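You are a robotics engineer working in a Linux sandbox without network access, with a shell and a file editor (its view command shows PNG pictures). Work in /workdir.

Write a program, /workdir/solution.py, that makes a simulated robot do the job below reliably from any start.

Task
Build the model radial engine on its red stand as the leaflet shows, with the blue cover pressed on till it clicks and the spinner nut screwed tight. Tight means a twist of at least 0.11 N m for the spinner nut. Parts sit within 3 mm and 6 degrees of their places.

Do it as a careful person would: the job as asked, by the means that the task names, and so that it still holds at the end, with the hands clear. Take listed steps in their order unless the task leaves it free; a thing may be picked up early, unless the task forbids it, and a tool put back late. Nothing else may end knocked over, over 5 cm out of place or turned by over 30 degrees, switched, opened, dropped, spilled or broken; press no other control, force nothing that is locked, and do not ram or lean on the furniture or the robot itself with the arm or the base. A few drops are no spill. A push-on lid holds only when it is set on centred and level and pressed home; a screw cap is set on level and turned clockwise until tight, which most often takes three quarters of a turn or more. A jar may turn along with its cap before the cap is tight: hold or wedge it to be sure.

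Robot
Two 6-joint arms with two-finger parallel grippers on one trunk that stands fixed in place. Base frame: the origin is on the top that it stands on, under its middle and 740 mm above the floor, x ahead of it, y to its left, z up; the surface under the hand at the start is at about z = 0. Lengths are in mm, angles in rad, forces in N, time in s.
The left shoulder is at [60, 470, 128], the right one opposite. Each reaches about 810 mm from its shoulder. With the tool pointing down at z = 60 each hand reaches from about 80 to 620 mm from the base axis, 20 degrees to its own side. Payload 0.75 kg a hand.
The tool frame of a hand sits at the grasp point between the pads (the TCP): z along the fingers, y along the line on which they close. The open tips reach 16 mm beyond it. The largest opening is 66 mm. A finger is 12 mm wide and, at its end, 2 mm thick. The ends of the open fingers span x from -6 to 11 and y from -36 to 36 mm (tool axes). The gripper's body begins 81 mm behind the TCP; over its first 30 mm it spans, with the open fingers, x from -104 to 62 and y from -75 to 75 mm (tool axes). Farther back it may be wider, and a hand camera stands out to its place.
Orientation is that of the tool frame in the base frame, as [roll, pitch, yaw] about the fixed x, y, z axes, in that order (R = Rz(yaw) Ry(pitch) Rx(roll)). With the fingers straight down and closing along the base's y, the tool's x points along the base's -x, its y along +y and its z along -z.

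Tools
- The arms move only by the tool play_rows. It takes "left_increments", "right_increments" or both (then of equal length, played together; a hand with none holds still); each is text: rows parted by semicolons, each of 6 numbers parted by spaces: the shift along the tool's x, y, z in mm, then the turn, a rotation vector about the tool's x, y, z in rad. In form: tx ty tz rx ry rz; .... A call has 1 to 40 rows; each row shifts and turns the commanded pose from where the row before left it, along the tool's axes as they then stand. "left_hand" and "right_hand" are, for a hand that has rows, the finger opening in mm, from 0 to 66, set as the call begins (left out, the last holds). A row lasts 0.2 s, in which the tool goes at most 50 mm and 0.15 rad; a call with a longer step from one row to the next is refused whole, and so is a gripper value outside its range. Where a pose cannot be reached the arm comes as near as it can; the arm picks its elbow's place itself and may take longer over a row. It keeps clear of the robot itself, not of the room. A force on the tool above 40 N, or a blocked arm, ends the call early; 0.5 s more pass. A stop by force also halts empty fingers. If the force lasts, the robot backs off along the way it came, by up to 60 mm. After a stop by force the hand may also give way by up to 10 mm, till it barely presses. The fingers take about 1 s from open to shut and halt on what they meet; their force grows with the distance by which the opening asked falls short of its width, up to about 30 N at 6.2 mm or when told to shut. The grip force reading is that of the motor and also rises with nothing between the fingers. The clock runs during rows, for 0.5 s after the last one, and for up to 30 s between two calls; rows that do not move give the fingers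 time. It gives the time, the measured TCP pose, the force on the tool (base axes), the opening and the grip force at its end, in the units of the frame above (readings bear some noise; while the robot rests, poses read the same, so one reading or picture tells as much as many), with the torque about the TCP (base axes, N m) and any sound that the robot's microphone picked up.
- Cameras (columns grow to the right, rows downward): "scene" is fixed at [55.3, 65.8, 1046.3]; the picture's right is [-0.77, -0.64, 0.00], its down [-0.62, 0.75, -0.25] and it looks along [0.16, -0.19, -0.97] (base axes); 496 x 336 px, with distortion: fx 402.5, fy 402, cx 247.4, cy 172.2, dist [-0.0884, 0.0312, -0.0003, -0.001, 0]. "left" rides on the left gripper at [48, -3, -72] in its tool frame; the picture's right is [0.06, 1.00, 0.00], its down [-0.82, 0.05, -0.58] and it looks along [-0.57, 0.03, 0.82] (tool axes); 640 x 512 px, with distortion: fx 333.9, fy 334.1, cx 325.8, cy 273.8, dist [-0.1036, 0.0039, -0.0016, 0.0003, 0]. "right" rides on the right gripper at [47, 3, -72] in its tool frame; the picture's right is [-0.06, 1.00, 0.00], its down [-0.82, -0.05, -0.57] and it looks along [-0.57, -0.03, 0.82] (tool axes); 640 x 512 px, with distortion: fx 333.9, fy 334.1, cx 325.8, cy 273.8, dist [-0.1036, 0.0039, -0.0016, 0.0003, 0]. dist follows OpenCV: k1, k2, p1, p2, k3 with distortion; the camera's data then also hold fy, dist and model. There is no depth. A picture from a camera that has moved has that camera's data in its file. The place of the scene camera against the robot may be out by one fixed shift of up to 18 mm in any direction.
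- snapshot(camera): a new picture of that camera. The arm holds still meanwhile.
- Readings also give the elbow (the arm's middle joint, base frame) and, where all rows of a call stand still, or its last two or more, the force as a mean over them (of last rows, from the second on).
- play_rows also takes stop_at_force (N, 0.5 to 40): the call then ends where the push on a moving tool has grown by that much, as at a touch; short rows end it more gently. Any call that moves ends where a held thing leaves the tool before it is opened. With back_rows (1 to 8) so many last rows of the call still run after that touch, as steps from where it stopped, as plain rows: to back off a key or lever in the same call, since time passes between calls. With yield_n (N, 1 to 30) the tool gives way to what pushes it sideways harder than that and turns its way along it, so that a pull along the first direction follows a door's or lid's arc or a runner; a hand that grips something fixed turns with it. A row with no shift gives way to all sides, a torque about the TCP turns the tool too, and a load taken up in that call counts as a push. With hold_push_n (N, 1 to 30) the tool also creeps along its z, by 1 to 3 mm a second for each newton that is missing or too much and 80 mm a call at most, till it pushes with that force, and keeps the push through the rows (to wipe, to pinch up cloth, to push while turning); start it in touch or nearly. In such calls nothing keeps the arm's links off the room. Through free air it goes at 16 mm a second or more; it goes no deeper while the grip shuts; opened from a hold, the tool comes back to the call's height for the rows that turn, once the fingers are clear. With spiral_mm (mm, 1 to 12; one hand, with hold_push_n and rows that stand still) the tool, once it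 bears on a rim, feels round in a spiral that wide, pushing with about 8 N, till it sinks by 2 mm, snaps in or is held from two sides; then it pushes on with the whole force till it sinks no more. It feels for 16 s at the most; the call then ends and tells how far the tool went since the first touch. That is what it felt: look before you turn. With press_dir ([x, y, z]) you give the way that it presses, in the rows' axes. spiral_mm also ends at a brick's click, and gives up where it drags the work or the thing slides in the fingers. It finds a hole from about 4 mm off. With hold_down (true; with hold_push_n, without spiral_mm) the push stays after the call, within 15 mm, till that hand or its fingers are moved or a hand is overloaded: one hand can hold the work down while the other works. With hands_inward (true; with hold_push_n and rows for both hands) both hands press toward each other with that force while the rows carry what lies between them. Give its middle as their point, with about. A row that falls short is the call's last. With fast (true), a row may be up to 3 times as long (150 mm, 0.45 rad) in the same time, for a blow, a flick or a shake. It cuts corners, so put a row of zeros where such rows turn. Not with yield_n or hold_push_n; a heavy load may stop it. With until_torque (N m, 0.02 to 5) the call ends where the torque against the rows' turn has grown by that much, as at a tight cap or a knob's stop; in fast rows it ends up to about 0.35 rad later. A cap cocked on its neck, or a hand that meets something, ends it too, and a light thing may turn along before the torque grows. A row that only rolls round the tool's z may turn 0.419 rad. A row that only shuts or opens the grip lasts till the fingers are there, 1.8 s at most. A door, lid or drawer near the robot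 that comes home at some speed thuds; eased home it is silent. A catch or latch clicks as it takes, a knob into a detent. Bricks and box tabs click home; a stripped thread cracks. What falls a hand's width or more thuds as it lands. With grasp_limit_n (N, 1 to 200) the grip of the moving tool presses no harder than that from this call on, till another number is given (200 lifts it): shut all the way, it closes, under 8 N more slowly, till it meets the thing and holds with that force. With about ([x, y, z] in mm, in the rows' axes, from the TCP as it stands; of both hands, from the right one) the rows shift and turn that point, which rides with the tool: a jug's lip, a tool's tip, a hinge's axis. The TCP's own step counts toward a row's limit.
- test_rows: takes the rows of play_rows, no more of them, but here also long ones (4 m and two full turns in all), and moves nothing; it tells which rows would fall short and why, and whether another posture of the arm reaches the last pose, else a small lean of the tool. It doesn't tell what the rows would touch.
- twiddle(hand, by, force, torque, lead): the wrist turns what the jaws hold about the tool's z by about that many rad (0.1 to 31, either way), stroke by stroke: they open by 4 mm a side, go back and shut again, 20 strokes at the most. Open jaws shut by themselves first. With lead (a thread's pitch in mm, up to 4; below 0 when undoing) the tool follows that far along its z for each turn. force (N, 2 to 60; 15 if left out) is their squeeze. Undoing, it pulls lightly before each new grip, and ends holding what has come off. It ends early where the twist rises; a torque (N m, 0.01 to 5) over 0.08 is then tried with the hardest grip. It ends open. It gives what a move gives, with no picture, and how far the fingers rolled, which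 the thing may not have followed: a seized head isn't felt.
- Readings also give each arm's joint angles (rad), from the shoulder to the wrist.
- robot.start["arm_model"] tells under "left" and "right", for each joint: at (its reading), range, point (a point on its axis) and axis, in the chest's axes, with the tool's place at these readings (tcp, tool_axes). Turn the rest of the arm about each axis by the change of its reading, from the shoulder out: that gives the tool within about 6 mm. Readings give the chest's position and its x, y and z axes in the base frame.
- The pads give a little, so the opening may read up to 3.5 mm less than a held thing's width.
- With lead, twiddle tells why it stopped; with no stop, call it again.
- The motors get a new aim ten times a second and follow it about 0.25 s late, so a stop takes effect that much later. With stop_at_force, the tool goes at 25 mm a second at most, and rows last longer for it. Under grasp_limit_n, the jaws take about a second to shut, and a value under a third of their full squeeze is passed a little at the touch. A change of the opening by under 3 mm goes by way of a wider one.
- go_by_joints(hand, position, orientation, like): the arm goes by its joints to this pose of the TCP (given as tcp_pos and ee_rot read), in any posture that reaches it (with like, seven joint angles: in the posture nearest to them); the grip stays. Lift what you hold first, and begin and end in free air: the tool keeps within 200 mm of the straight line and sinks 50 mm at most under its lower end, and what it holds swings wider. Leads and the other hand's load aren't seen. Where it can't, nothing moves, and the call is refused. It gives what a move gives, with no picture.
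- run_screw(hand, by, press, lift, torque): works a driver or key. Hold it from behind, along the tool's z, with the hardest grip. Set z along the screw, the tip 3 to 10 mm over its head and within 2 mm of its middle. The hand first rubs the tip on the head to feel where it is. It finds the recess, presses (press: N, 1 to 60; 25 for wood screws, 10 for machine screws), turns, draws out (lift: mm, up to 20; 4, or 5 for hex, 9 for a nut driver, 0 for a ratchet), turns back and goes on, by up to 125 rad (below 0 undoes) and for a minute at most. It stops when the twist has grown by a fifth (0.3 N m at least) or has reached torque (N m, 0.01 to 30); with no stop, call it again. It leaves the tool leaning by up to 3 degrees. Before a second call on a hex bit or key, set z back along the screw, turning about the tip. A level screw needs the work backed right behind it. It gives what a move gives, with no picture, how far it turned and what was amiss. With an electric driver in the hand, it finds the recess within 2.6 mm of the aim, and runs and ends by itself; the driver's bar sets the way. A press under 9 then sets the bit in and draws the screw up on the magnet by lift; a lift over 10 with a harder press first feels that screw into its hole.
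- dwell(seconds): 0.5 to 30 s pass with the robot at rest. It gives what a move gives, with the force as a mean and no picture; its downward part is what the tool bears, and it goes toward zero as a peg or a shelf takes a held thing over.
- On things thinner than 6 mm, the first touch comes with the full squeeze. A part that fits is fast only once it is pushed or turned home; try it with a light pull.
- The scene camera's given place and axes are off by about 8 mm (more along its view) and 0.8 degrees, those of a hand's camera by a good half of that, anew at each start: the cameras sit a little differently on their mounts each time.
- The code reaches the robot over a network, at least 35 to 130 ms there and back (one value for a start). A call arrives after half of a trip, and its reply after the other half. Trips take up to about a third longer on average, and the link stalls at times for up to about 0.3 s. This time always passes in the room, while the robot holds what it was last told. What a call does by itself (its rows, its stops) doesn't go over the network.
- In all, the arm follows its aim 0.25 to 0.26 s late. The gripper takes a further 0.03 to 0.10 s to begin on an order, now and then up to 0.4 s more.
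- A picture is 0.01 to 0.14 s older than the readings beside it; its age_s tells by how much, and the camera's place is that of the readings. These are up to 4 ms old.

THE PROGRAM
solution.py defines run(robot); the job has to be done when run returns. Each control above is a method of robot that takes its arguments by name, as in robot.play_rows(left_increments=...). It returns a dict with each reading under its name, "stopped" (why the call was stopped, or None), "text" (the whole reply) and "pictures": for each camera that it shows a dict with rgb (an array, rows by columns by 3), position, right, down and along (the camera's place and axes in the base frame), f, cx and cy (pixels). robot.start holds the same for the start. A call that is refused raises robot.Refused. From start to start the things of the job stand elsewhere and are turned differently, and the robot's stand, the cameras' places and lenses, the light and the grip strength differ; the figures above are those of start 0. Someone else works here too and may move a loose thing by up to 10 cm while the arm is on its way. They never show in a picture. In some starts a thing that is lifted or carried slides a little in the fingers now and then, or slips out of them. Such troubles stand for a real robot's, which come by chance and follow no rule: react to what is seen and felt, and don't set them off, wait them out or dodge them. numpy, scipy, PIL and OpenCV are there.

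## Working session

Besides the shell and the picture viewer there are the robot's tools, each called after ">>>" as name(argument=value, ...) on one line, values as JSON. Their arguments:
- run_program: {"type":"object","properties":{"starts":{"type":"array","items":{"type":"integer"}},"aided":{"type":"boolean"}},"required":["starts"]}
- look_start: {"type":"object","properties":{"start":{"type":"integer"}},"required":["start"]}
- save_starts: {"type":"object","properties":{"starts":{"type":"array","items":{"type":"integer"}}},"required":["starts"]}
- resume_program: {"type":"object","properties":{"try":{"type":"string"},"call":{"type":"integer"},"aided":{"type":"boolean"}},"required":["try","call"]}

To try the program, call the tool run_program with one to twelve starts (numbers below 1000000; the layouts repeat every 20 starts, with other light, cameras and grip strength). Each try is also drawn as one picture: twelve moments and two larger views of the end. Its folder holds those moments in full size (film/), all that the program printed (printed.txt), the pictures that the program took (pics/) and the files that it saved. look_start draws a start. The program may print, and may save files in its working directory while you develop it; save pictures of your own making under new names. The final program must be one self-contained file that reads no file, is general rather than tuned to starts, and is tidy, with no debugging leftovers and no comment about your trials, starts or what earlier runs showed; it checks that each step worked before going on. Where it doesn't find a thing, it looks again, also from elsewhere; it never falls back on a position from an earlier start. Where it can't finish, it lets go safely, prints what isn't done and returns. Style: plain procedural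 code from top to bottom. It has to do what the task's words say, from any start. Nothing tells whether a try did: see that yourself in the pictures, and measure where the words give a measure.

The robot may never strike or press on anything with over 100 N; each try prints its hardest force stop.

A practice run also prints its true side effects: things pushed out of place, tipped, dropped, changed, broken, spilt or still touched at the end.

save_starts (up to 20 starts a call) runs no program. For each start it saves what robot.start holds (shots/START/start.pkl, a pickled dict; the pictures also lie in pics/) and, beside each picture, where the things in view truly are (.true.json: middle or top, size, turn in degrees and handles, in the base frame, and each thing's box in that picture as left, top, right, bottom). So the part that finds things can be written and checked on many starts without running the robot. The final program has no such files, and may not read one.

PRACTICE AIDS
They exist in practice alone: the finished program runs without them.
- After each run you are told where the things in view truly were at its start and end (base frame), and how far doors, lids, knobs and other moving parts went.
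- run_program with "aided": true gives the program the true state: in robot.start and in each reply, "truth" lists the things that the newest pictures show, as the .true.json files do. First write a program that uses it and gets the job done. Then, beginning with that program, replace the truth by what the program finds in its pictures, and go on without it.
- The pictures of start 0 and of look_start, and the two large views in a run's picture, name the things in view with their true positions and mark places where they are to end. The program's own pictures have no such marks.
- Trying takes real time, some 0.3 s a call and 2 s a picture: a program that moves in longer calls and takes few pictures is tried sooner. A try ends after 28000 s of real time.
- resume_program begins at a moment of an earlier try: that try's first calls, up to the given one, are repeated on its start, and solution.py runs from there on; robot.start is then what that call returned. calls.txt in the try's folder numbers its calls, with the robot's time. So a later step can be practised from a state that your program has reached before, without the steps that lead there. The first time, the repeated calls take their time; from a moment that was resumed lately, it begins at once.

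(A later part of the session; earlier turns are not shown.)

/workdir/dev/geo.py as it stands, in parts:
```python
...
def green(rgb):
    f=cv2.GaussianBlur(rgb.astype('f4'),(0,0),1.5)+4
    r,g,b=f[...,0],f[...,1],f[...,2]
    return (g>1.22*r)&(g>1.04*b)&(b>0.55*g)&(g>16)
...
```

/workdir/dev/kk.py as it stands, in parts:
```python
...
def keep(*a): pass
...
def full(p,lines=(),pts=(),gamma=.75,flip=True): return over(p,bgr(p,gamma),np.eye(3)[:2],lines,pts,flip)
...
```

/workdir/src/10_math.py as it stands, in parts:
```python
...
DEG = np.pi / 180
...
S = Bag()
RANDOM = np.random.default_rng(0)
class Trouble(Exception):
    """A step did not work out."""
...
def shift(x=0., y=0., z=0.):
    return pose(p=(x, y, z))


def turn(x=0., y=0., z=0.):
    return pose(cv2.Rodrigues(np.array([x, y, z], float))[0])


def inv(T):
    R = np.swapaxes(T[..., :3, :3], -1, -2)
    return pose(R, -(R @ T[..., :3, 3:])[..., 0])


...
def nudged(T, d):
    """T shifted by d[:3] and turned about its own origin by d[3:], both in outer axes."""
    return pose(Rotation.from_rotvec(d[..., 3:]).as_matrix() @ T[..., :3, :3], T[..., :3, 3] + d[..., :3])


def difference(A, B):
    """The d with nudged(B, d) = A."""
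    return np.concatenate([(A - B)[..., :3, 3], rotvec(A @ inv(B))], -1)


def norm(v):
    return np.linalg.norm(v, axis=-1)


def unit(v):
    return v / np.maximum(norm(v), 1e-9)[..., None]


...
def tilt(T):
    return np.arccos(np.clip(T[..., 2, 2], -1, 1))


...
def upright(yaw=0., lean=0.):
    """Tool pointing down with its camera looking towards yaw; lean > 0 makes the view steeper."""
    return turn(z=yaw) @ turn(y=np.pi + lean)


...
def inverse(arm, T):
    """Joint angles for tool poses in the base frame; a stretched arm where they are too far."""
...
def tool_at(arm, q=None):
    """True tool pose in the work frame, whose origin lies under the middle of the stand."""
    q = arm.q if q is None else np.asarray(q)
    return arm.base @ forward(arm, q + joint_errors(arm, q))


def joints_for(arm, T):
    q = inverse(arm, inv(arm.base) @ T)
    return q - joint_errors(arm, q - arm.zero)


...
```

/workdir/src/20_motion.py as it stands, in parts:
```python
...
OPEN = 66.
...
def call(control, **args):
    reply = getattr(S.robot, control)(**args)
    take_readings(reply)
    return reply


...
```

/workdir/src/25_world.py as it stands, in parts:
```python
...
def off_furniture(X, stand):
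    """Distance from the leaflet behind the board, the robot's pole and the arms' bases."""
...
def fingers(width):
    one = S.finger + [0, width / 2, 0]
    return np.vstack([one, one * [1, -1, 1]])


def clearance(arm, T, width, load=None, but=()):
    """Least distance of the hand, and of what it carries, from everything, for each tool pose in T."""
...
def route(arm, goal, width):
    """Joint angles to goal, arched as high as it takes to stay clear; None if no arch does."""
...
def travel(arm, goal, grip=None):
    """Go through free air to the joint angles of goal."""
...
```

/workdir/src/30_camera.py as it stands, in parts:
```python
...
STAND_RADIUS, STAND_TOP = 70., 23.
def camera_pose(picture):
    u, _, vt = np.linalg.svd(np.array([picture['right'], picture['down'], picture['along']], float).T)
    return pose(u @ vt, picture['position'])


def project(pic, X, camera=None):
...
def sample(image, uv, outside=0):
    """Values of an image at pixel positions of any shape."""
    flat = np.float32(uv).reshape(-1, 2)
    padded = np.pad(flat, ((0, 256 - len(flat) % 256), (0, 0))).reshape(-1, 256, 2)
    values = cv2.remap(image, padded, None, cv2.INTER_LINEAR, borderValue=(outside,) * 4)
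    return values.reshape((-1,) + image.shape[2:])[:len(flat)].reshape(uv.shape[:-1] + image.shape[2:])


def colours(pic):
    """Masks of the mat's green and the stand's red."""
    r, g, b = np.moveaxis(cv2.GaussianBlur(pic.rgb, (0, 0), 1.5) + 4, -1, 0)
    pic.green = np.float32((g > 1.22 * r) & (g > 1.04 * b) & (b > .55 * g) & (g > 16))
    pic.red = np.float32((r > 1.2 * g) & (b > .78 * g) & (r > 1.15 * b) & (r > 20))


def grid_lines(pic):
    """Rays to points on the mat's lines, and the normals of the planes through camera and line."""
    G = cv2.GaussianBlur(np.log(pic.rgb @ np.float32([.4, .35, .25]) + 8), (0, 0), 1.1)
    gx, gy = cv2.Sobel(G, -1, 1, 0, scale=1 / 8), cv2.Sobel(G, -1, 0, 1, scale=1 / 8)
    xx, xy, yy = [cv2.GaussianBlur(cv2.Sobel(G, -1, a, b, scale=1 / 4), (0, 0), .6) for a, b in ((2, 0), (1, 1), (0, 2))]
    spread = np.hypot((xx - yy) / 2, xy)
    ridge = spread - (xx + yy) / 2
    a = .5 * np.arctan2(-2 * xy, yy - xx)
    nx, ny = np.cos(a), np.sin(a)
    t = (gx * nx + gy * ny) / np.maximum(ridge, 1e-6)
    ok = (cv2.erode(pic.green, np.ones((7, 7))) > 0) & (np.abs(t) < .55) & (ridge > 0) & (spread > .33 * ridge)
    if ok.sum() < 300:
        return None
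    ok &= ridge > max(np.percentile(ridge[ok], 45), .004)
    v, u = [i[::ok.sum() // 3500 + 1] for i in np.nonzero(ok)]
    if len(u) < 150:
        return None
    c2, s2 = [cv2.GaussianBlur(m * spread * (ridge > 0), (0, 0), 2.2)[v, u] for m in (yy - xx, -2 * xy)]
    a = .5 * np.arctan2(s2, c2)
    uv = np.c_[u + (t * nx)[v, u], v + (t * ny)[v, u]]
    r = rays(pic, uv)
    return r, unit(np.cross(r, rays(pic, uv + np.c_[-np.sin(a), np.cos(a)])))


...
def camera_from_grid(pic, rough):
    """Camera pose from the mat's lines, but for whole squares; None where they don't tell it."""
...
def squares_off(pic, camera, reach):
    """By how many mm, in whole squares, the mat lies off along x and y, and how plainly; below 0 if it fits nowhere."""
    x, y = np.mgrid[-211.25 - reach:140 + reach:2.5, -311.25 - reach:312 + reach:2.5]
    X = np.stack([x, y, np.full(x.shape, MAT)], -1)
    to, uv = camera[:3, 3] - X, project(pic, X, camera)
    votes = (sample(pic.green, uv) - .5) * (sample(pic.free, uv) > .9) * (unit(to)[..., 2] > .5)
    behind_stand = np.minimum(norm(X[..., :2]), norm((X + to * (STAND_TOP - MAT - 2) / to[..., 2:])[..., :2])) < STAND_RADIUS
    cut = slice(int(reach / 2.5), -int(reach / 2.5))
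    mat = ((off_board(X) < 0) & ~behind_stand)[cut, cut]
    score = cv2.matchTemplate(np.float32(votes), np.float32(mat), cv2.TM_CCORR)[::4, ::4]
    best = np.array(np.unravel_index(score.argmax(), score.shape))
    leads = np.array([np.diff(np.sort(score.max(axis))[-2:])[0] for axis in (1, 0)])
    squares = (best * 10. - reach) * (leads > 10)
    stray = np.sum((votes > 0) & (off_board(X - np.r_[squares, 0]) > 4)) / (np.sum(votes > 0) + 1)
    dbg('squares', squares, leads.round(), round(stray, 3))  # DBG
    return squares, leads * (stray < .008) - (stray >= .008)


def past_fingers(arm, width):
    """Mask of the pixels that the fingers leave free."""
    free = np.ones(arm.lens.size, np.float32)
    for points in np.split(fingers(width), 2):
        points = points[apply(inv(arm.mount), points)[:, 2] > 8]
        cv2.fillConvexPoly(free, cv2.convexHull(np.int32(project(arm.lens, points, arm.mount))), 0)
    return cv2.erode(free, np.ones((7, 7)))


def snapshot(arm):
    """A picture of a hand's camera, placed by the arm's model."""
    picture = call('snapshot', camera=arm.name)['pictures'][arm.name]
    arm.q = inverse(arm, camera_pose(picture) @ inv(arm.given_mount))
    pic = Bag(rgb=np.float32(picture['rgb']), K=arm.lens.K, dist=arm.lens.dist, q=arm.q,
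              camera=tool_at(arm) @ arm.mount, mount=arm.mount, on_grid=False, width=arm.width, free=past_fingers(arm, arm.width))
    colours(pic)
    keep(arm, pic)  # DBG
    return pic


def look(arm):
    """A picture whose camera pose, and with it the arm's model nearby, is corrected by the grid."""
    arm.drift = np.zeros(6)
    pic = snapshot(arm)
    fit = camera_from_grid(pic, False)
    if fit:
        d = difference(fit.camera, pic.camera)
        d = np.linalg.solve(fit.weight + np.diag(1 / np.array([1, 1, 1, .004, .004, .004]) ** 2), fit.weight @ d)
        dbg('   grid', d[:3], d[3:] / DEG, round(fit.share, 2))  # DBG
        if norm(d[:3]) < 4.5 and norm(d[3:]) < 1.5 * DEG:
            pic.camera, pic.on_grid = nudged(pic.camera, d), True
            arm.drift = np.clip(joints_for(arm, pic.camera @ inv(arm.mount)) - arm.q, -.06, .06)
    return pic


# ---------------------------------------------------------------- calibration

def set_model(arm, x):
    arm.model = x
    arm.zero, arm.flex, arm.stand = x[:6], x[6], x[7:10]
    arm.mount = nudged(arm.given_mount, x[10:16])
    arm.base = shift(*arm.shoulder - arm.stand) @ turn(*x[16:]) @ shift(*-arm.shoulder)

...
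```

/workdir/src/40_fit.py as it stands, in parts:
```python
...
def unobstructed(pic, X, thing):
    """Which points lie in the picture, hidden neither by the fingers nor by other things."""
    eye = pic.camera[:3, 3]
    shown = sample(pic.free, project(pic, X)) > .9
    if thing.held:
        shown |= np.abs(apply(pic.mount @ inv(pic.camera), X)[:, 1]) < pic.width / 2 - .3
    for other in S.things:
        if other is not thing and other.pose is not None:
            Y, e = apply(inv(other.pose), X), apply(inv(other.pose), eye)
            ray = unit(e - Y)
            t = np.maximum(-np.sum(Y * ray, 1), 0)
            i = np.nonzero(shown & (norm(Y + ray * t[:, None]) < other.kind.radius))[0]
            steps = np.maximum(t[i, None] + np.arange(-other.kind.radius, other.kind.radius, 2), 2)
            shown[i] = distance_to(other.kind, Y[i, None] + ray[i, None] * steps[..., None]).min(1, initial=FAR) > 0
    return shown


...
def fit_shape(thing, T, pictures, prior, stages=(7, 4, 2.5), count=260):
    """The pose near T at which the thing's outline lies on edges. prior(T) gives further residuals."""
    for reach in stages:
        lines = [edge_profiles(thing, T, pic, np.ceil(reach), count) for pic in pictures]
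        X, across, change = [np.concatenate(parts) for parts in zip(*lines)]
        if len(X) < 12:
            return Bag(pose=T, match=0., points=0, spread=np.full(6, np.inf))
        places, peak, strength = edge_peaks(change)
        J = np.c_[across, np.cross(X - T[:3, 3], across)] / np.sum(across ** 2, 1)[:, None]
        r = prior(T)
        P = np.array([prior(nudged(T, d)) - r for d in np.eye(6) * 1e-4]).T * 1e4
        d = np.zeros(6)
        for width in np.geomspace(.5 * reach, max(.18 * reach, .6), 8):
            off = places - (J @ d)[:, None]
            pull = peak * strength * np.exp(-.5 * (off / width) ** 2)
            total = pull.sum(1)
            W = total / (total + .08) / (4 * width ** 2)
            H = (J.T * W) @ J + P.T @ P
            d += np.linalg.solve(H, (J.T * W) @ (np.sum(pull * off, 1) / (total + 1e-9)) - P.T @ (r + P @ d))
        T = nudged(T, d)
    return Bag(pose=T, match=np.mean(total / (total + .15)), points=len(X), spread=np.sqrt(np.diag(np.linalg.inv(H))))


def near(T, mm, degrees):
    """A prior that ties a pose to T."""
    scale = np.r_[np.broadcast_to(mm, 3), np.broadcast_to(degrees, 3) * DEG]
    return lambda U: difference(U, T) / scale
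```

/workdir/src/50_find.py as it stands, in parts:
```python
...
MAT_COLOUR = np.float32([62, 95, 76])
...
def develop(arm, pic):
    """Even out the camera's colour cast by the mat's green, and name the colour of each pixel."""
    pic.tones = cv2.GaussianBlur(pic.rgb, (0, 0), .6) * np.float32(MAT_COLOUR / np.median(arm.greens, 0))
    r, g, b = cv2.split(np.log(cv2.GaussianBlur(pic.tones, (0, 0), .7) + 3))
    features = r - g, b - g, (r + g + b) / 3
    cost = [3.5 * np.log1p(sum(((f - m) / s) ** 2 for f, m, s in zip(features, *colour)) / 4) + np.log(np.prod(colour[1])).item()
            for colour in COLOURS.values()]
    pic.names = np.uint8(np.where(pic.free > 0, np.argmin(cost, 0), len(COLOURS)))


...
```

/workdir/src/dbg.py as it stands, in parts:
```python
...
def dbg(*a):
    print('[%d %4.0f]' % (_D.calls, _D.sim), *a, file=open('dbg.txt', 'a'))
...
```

View /workdir/v/a.png

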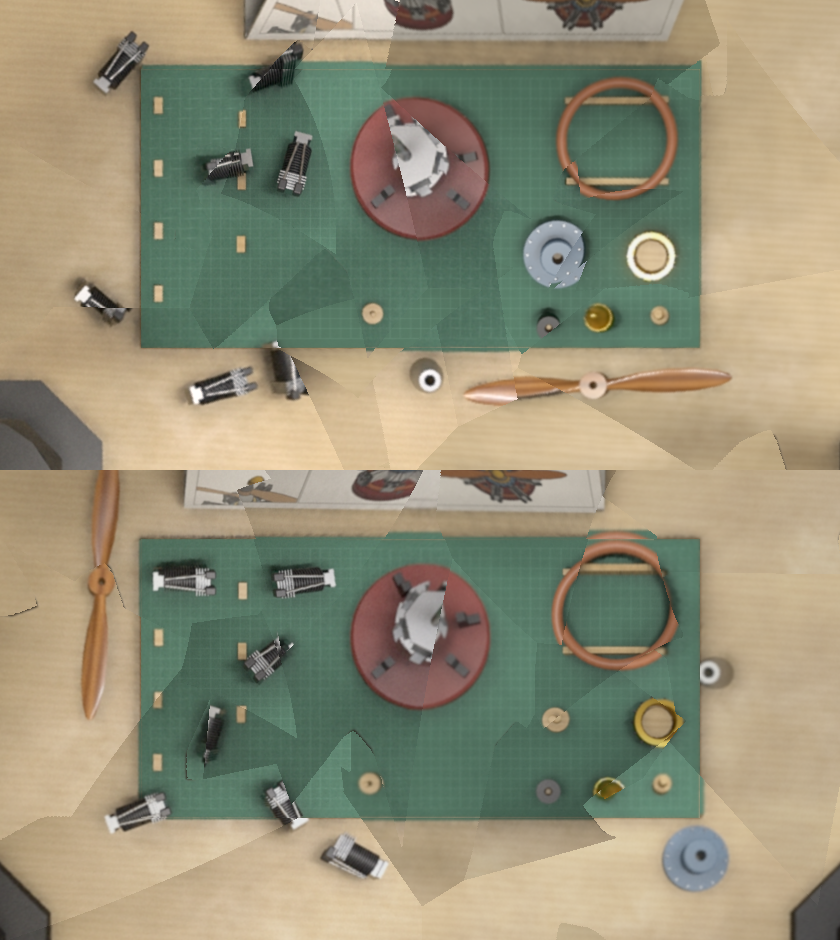

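```bash
cd /workdir
cp -r src /workdir/dev/src_ctx4
python3 - <<'E'
import re
p='/workdir/src/30_camera.py'; s=open(p).read()
a=s.index('def colours(pic):'); b=s.index('def grid_lines(pic):')
s=s[:a]+'''def green(pic):
    """Mask of the mat's colour."""
    r, g, b = cv2.split(cv2.GaussianBlur(np.float32(pic.rgb), (0, 0), 1.5) + 4)
    return np.float32((g > 1.22 * r) & (g > 1.04 * b) & (b > .55 * g) & (g > 16))


'''+s[b:]
s=s.replace("cv2.erode(pic.green, np.ones((7, 7)))","cv2.erode(green(pic), np.ones((7, 7)))").replace("sample(pic.green, uv)","sample(green(pic), uv)")
s=s.replace("(sample(pic.free, uv) > .9) * (unit(to)","(sample(pic.free, uv) > 0) * (unit(to)")
s=s.replace("free = np.ones(arm.lens.size, np.float32)","free = np.ones(arm.lens.size, np.uint8)")
a=s.index('def snapshot(arm):')
s=s[:a]+'''def snapshot(arm):
    """A picture of a hand's camera, placed by the arm's model."""
    picture = call('snapshot', camera=arm.name)['pictures'][arm.name]
    arm.q = inverse(arm, camera_pose(picture) @ inv(arm.given_mount))
    pic = Bag(rgb=np.uint8(picture['rgb']), K=arm.lens.K, dist=arm.lens.dist, q=arm.q, width=arm.width)
    place_by_model(arm, pic)
    keep(arm, pic)  # DBG
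    return pic


def place_by_model(arm, pic):
    arm.drift = np.zeros(6)
    pic.camera, pic.mount, pic.free = tool_at(arm, pic.q) @ arm.mount, arm.mount, past_fingers(arm, pic.width)


def place_by_grid(arm, pic):
    """Correct a picture's camera pose by the grid, and with it the arm's model nearby."""
    fit = camera_from_grid(pic, False)
    if fit:
        d = difference(fit.camera, pic.camera)
        d = np.linalg.solve(fit.weight + np.diag(1 / np.array([1, 1, 1, .004, .004, .004]) ** 2), fit.weight @ d)
        pic.grid = np.r_[d[:3], d[3:] / DEG]  # DBG
        if norm(d[:3]) < 4.5 and norm(d[3:]) < 1.5 * DEG:
            pic.camera = nudged(pic.camera, d)
            arm.drift = np.clip(joints_for(arm, pic.camera @ inv(arm.mount)) - pic.q, -.06, .06)


def look(arm):
    pic = snapshot(arm)
    place_by_grid(arm, pic)
    develop(arm, pic)
    return pic
'''
open(p,'w').write(s)

p='/workdir/src/40_fit.py'; s=open(p).read()
s=s.replace("shown = sample(pic.free, project(pic, X)) > .9","shown = sample(pic.free, project(pic, X)) > 0")
s=s.replace("return Bag(pose=T, match=0., points=0, spread=np.full(6, np.inf))","return Bag(pose=T, match=0., points=0, weight=np.zeros((6, 6)))")
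s=s.replace("points=len(X), spread=np.sqrt(np.diag(np.linalg.inv(H))))","points=len(X), weight=H)")
s=s.replace('''def near(T, mm, degrees):
    """A prior that ties a pose to T."""
    scale = np.r_[np.broadcast_to(mm, 3), np.broadcast_to(degrees, 3) * DEG]
    return lambda U: difference(U, T) / scale''','''def near(T, mm, degrees, axes=np.eye(4)):
    """A prior that ties a pose to T, within so much along and about the given axes."""
    scale = np.r_[np.broadcast_to(mm, 3), np.broadcast_to(degrees, 3) * DEG]
    return lambda U: (difference(U, T).reshape(2, 3) @ axes[:3, :3]).ravel() / scale''')
open(p,'w').write(s)

p='/workdir/src/50_find.py'; s=open(p).read()
s=s.replace("pic.tones = cv2.GaussianBlur(pic.rgb, (0, 0), .6) * np.float32(MAT_COLOUR / np.median(arm.greens, 0))\n",
"pic.tones = cv2.GaussianBlur(np.float32(pic.rgb), (0, 0), .6) * np.float32(MAT_COLOUR / arm.green)\n    del pic.rgb\n")
open(p,'w').write(s)
E
cat > src/55_survey.py <<'E'


# ---------------------------------------------------------------- calibration

MODEL_GUESS = np.r_[np.zeros(6), .015, 350, 0, 0, np.zeros(8)]
MODEL_SPREAD = np.r_[.03, .015, .015, .06, .04, .04, .008, 150, 150, 1.5, 4, 4, 5, .005, .005, .005, .004, .007]


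def set_model(arm, x):
    arm.model = x
    arm.zero, arm.flex, arm.stand = x[:6], x[6], x[7:10]
    arm.mount = nudged(arm.given_mount, x[10:16])
    arm.base = shift(*arm.shoulder - arm.stand) @ turn(*x[16:]) @ shift(*-arm.shoulder)


def whitener(weight, least):
    return np.linalg.inv(np.linalg.cholesky(np.linalg.inv(weight) + np.diag(np.square(least))))


def fit_model(arm):
    """Joint zeros, flex, the stand's place and the camera's seat, from the measured camera poses."""
    q = np.array([s.q for s in arm.sightings])
    seen = np.array([s.camera for s in arm.sightings])
    whiten = np.array([whitener(s.weight, np.r_[np.where(s.sure, .4, 30), .4, .0015, .0015, .0015]) for s in arm.sightings])

    def misfit(x):
        set_model(arm, x)
        tips = arm.tips.whiten @ difference(arm.mount @ arm.tips.pose, np.eye(4)) if arm.tips else []
        return np.r_[(whiten @ difference(seen, tool_at(arm, q) @ arm.mount)[..., None]).ravel(), tips, (x - MODEL_GUESS) / MODEL_SPREAD]

    arm.drift = np.zeros(6)
    fit = least_squares(misfit, arm.model, x_scale=MODEL_SPREAD, loss='soft_l1', f_scale=2., max_nfev=40)
    misfit(fit.x)
    if arm.tips: dbg(arm.name, 'misfit', np.sqrt(np.mean(fit.fun[:6 * len(q) + 6].reshape(-1, 6) ** 2, axis=1)).round(1), 'zero', arm.zero / DEG, 'stand', arm.stand, 'mount', arm.model[10:13])  # DBG


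def learn_from(arm, pic):
    """Measure a picture's camera pose from the mat, and fit the arm's model to it. False if the mat doesn't tell it."""
    first = len(arm.sightings) < 3
    fit = camera_from_grid(pic, first)
    if fit is None or fit.share < .75:
        return False
    for reach in (200, 20) if first else (20,):
        squares, leads = squares_off(pic, fit.camera, reach)
        fit.camera = shift(*-squares) @ fit.camera
    if leads.min() < 10 * first:
        return False
    colour = np.median(pic.rgb[green(pic) * pic.free > 0], 0)
    arm.sightings.append(Bag(q=pic.q, camera=fit.camera, weight=fit.weight, sure=leads > 45, colour=colour))
    arm.green = np.median([s.colour for s in arm.sightings], 0)
    fit_model(arm)
    return True


def learn_fingertips(arm, pictures):
    """Pin the camera's seat down by the open fingers, which stand out in the mean of many pictures."""
    mean = Bag(rgb=sum(np.float32(pic.rgb) for pic in pictures) / len(pictures), K=arm.lens.K, dist=arm.lens.dist,
               camera=arm.mount, free=np.ones(arm.lens.size, np.uint8))
    develop(arm, mean)
    fit = fit_shape(Bag(kind=S.kinds.fingertips, held=False), np.eye(4), [mean], near(np.eye(4), 2, 1), (12, 7, 4, 2.5), among=[])
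    dbg('tips', difference(fit.pose, np.eye(4)) / [1, 1, 1, DEG, DEG, DEG], round(fit.match, 2), fit.points)  # DBG
    if fit.match > .3:
        arm.tips = Bag(pose=inv(arm.mount) @ fit.pose, whiten=whitener(fit.weight, [.1, .1, .1, .004, .02, .003]))
        fit_model(arm)


# ---------------------------------------------------------------- looking around

SIGHT = np.array([-np.sin(17 * DEG), 0, np.cos(17 * DEG)])
STANCES = np.array([upright(yaw * DEG, lean * DEG) @ turn(x=roll * DEG)
                    for yaw in range(0, 360, 20) for lean in (-20, -5, 10, 25) for roll in (-20, 0, 20)])


def viewpoints(arm, target, distance):
    """Joint angles at which the hand's camera sees target from that far, clear of the fingers."""
    T = STANCES.copy()
    T[:, :3, 3] = target - T[:, :3, :3] @ (arm.mount[:3, 3] + distance * SIGHT)
    q = joints_for(arm, T)
    return q[within_reach(arm, T, q)]


def novelty(q, earlier):
    return np.min([norm((q - e) * [1, 1, 1, 1, 1, .4]) for e in earlier] + [np.full(len(q), 1.2)], 0)


def go_to_best(arm, options, merit):
    """Travel to the best of many joint angles that is free. False if none is."""
    for q in options[np.argsort(-merit)][:60]:
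        if clearance(arm, tool_at(arm, q), OPEN) > 10 and route(arm, q, OPEN):
            travel(arm, q, OPEN)
            return True
    return False


def covered(arm, camera, places):
    """Which places a camera sees well, or each of many cameras."""
    to = camera[..., None, :3, 3] - places
    free = sample(past_fingers(arm, OPEN), project(arm.lens, places, camera)) > 0
    engine = norm(places[:, :2] + to[..., :2] * (45 / to[..., 2:])) < 50
    return free & ~engine & (norm(to) < 420) & (unit(to)[..., 2] > .68)


def survey(arm, places, pictures, take, distance=300):
    """Add pictures until nearly every place is in two of them."""
    for _ in range(9):
        seen = sum((covered(arm, pic.camera, places) for pic in pictures), np.zeros(len(places)))
        want = np.maximum(2 - seen, 0) ** 2
        if want.sum() <= .1 * len(places):
            break
        options = np.vstack([viewpoints(arm, target, distance) for target in RANDOM.choice(places, 8, p=want / want.sum())])
        gain = covered(arm, tool_at(arm, options) @ arm.mount, places) @ want
        merit = gain * (.3 + novelty(options, [pic.q for pic in pictures])) / (8 + norm(options - arm.q))
        if not gain.any() or not go_to_best(arm, options, merit):
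            break
        pictures.append(take(arm))
    return pictures


def work_area(arm):
    """Places on this arm's half of the table."""
    x, y = np.meshgrid(np.arange(70, 580, 25.), np.arange(-20, 430, 25.) * arm.side)
    X = np.c_[x.ravel(), y.ravel(), np.full(x.size, 15.)] - arm.stand
    return X[(off_furniture(X, arm.stand) > 10) & (norm(X[:, :2]) > STAND_RADIUS)]


def study(arm):
    pic = snapshot(arm)
    learn_from(arm, pic)
    return pic


def get_bearings(arm):
    """Calibrate an arm on the mat while it looks over its half of the table. Gives the pictures."""
    pictures, tried = [], []
    while len(pictures) < 3:
        options = viewpoints(arm, [0, 15 * arm.side, STAND_TOP], 310)
        merit = novelty(options, tried) - .15 * norm(options - arm.q) - .8 * tilt(tool_at(arm, options))
        if len(tried) == 9 or not go_to_best(arm, options, merit):
            raise Trouble('the %s camera does not find the red stand on its mat' % arm.name)
        tried.append(arm.q)
        pic = snapshot(arm)
        if learn_from(arm, pic):
            pictures.append(pic)
    learn_fingertips(arm, survey(arm, work_area(arm), pictures, study))
    for pic in pictures:
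        place_by_model(arm, pic)
        place_by_grid(arm, pic)
        develop(arm, pic)
    return pictures
E
sed -n 1,30p src/40_fit.py >/dev/null; cat dev/truthfit.py | head -40; head -30 truth_all.txt
```

```text
from data import *
out={}
for run in RUNS:
    L=[]
    for t,ps in sets(run):
        th=Bag(kind=t.kind,held=False); best=None
        rolls=(0,) if t.tilt<.9 else (1.57,-1.57)
        for roll in rolls:
          for a in np.arange(0,6.28,1.57) if .08<t.tilt<.9 else (0,):
            tl=t.tilt if t.tilt<.9 else 0
            T=shift(*t.centre)@turn(z=t.yaw)@turn(tl*np.cos(a),tl*np.sin(a))@turn(x=roll)@shift(*-t.mid)
            f=fit_shape(th,T,ps,near(T,2,10))
            if best is None or f.match>best.match: best=f
        L.append((t.kind.name,best.pose,best.match,t.centre,t.tilt))
    out[run]=L; print(run,' '.join('%s%.2f'%(n[:2],m) for n,T,m,c,tl in L))
pickle.dump(out,open('/workdir/dev/poses.pkl','wb'))
== start 0 [289.9, 10.3, 233.6] [362.7, -271.7, 237.2] [-0.1, -0.2, 128] 
    blue cover     [293, -186, 28] yaw -90 tilt 0 [18, 38] 
    crankcase      [373, -50, 73] yaw -90 tilt 0 [11, 134] 
    engine project [335, -50, 13] yaw -90 tilt 0 [0, 26] 
    exhaust ring   [401, -246, 23] yaw -90 tilt 0 [18, 28] 
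    finned cylinde [166, -124, 12] yaw -90 tilt 90 [-1, 25] 
    finned cylinde [173, 22, 14] yaw -78 tilt 0 [0, 28] 
    finned cylinde [299, 50, 25] yaw -177 tilt 0 [11, 39] 
    finned cylinde [346, 150, 25] yaw 77 tilt 0 [11, 39] 
    finned cylinde [384, 72, 25] yaw 124 tilt 0 [11, 39] 
    finned cylinde [424, 163, 25] yaw -12 tilt 0 [11, 39] 
    finned cylinde [456, 100, 25] yaw 46 tilt 0 [11, 39] 
    gear housing   [194, -344, 15] yaw 57 tilt 24 [-2, 32] 
    hub spacer     [223, -178, 22] yaw -90 tilt 0 [18, 26] 
    ignition ring  [289, -282, 23] yaw -90 tilt 0 [18, 27] 
    spinner nut    [223, -234, 30] yaw -90 tilt 0 [18, 42] 
    wooden propell [185, 220, 12] yaw -87 tilt 32 [-5, 28] 
== start 1 [403.2, 280, 235.8] [330.8, -125.9, 235.4] [0.2, -0, 127.9] 
    blue cover     [293, -86, 28] yaw -90 tilt 0 [18, 38] 
    crankcase      [373, 50, 73] yaw -90 tilt 0 [11, 134] 
    engine project [335, 50, 13] yaw -90 tilt 0 [0, 26] 
    exhaust ring   [401, -146, 23] yaw -90 tilt 0 [18, 28] 
    finned cylinde [154, 258, 14] yaw -74 tilt 0 [0, 28] 
    finned cylinde [172, 193, 18] yaw -162 tilt 10 [-1, 37] 
    finned cylinde [240, 368, 14] yaw -131 tilt 0 [0, 28] 
    finned cylinde [372, 177, 25] yaw 165 tilt 0 [11, 39] 
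    finned cylinde [372, 245, 26] yaw 99 tilt 2 [11, 41] 
    finned cylinde [462, 203, 25] yaw -70 tilt 0 [11, 39] 
    finned cylinde [472, 352, 14] yaw -40 tilt 0 [0, 28] 
    gear housing   [170, 45, 9] yaw 40 tilt 0 [0, 19] 
```

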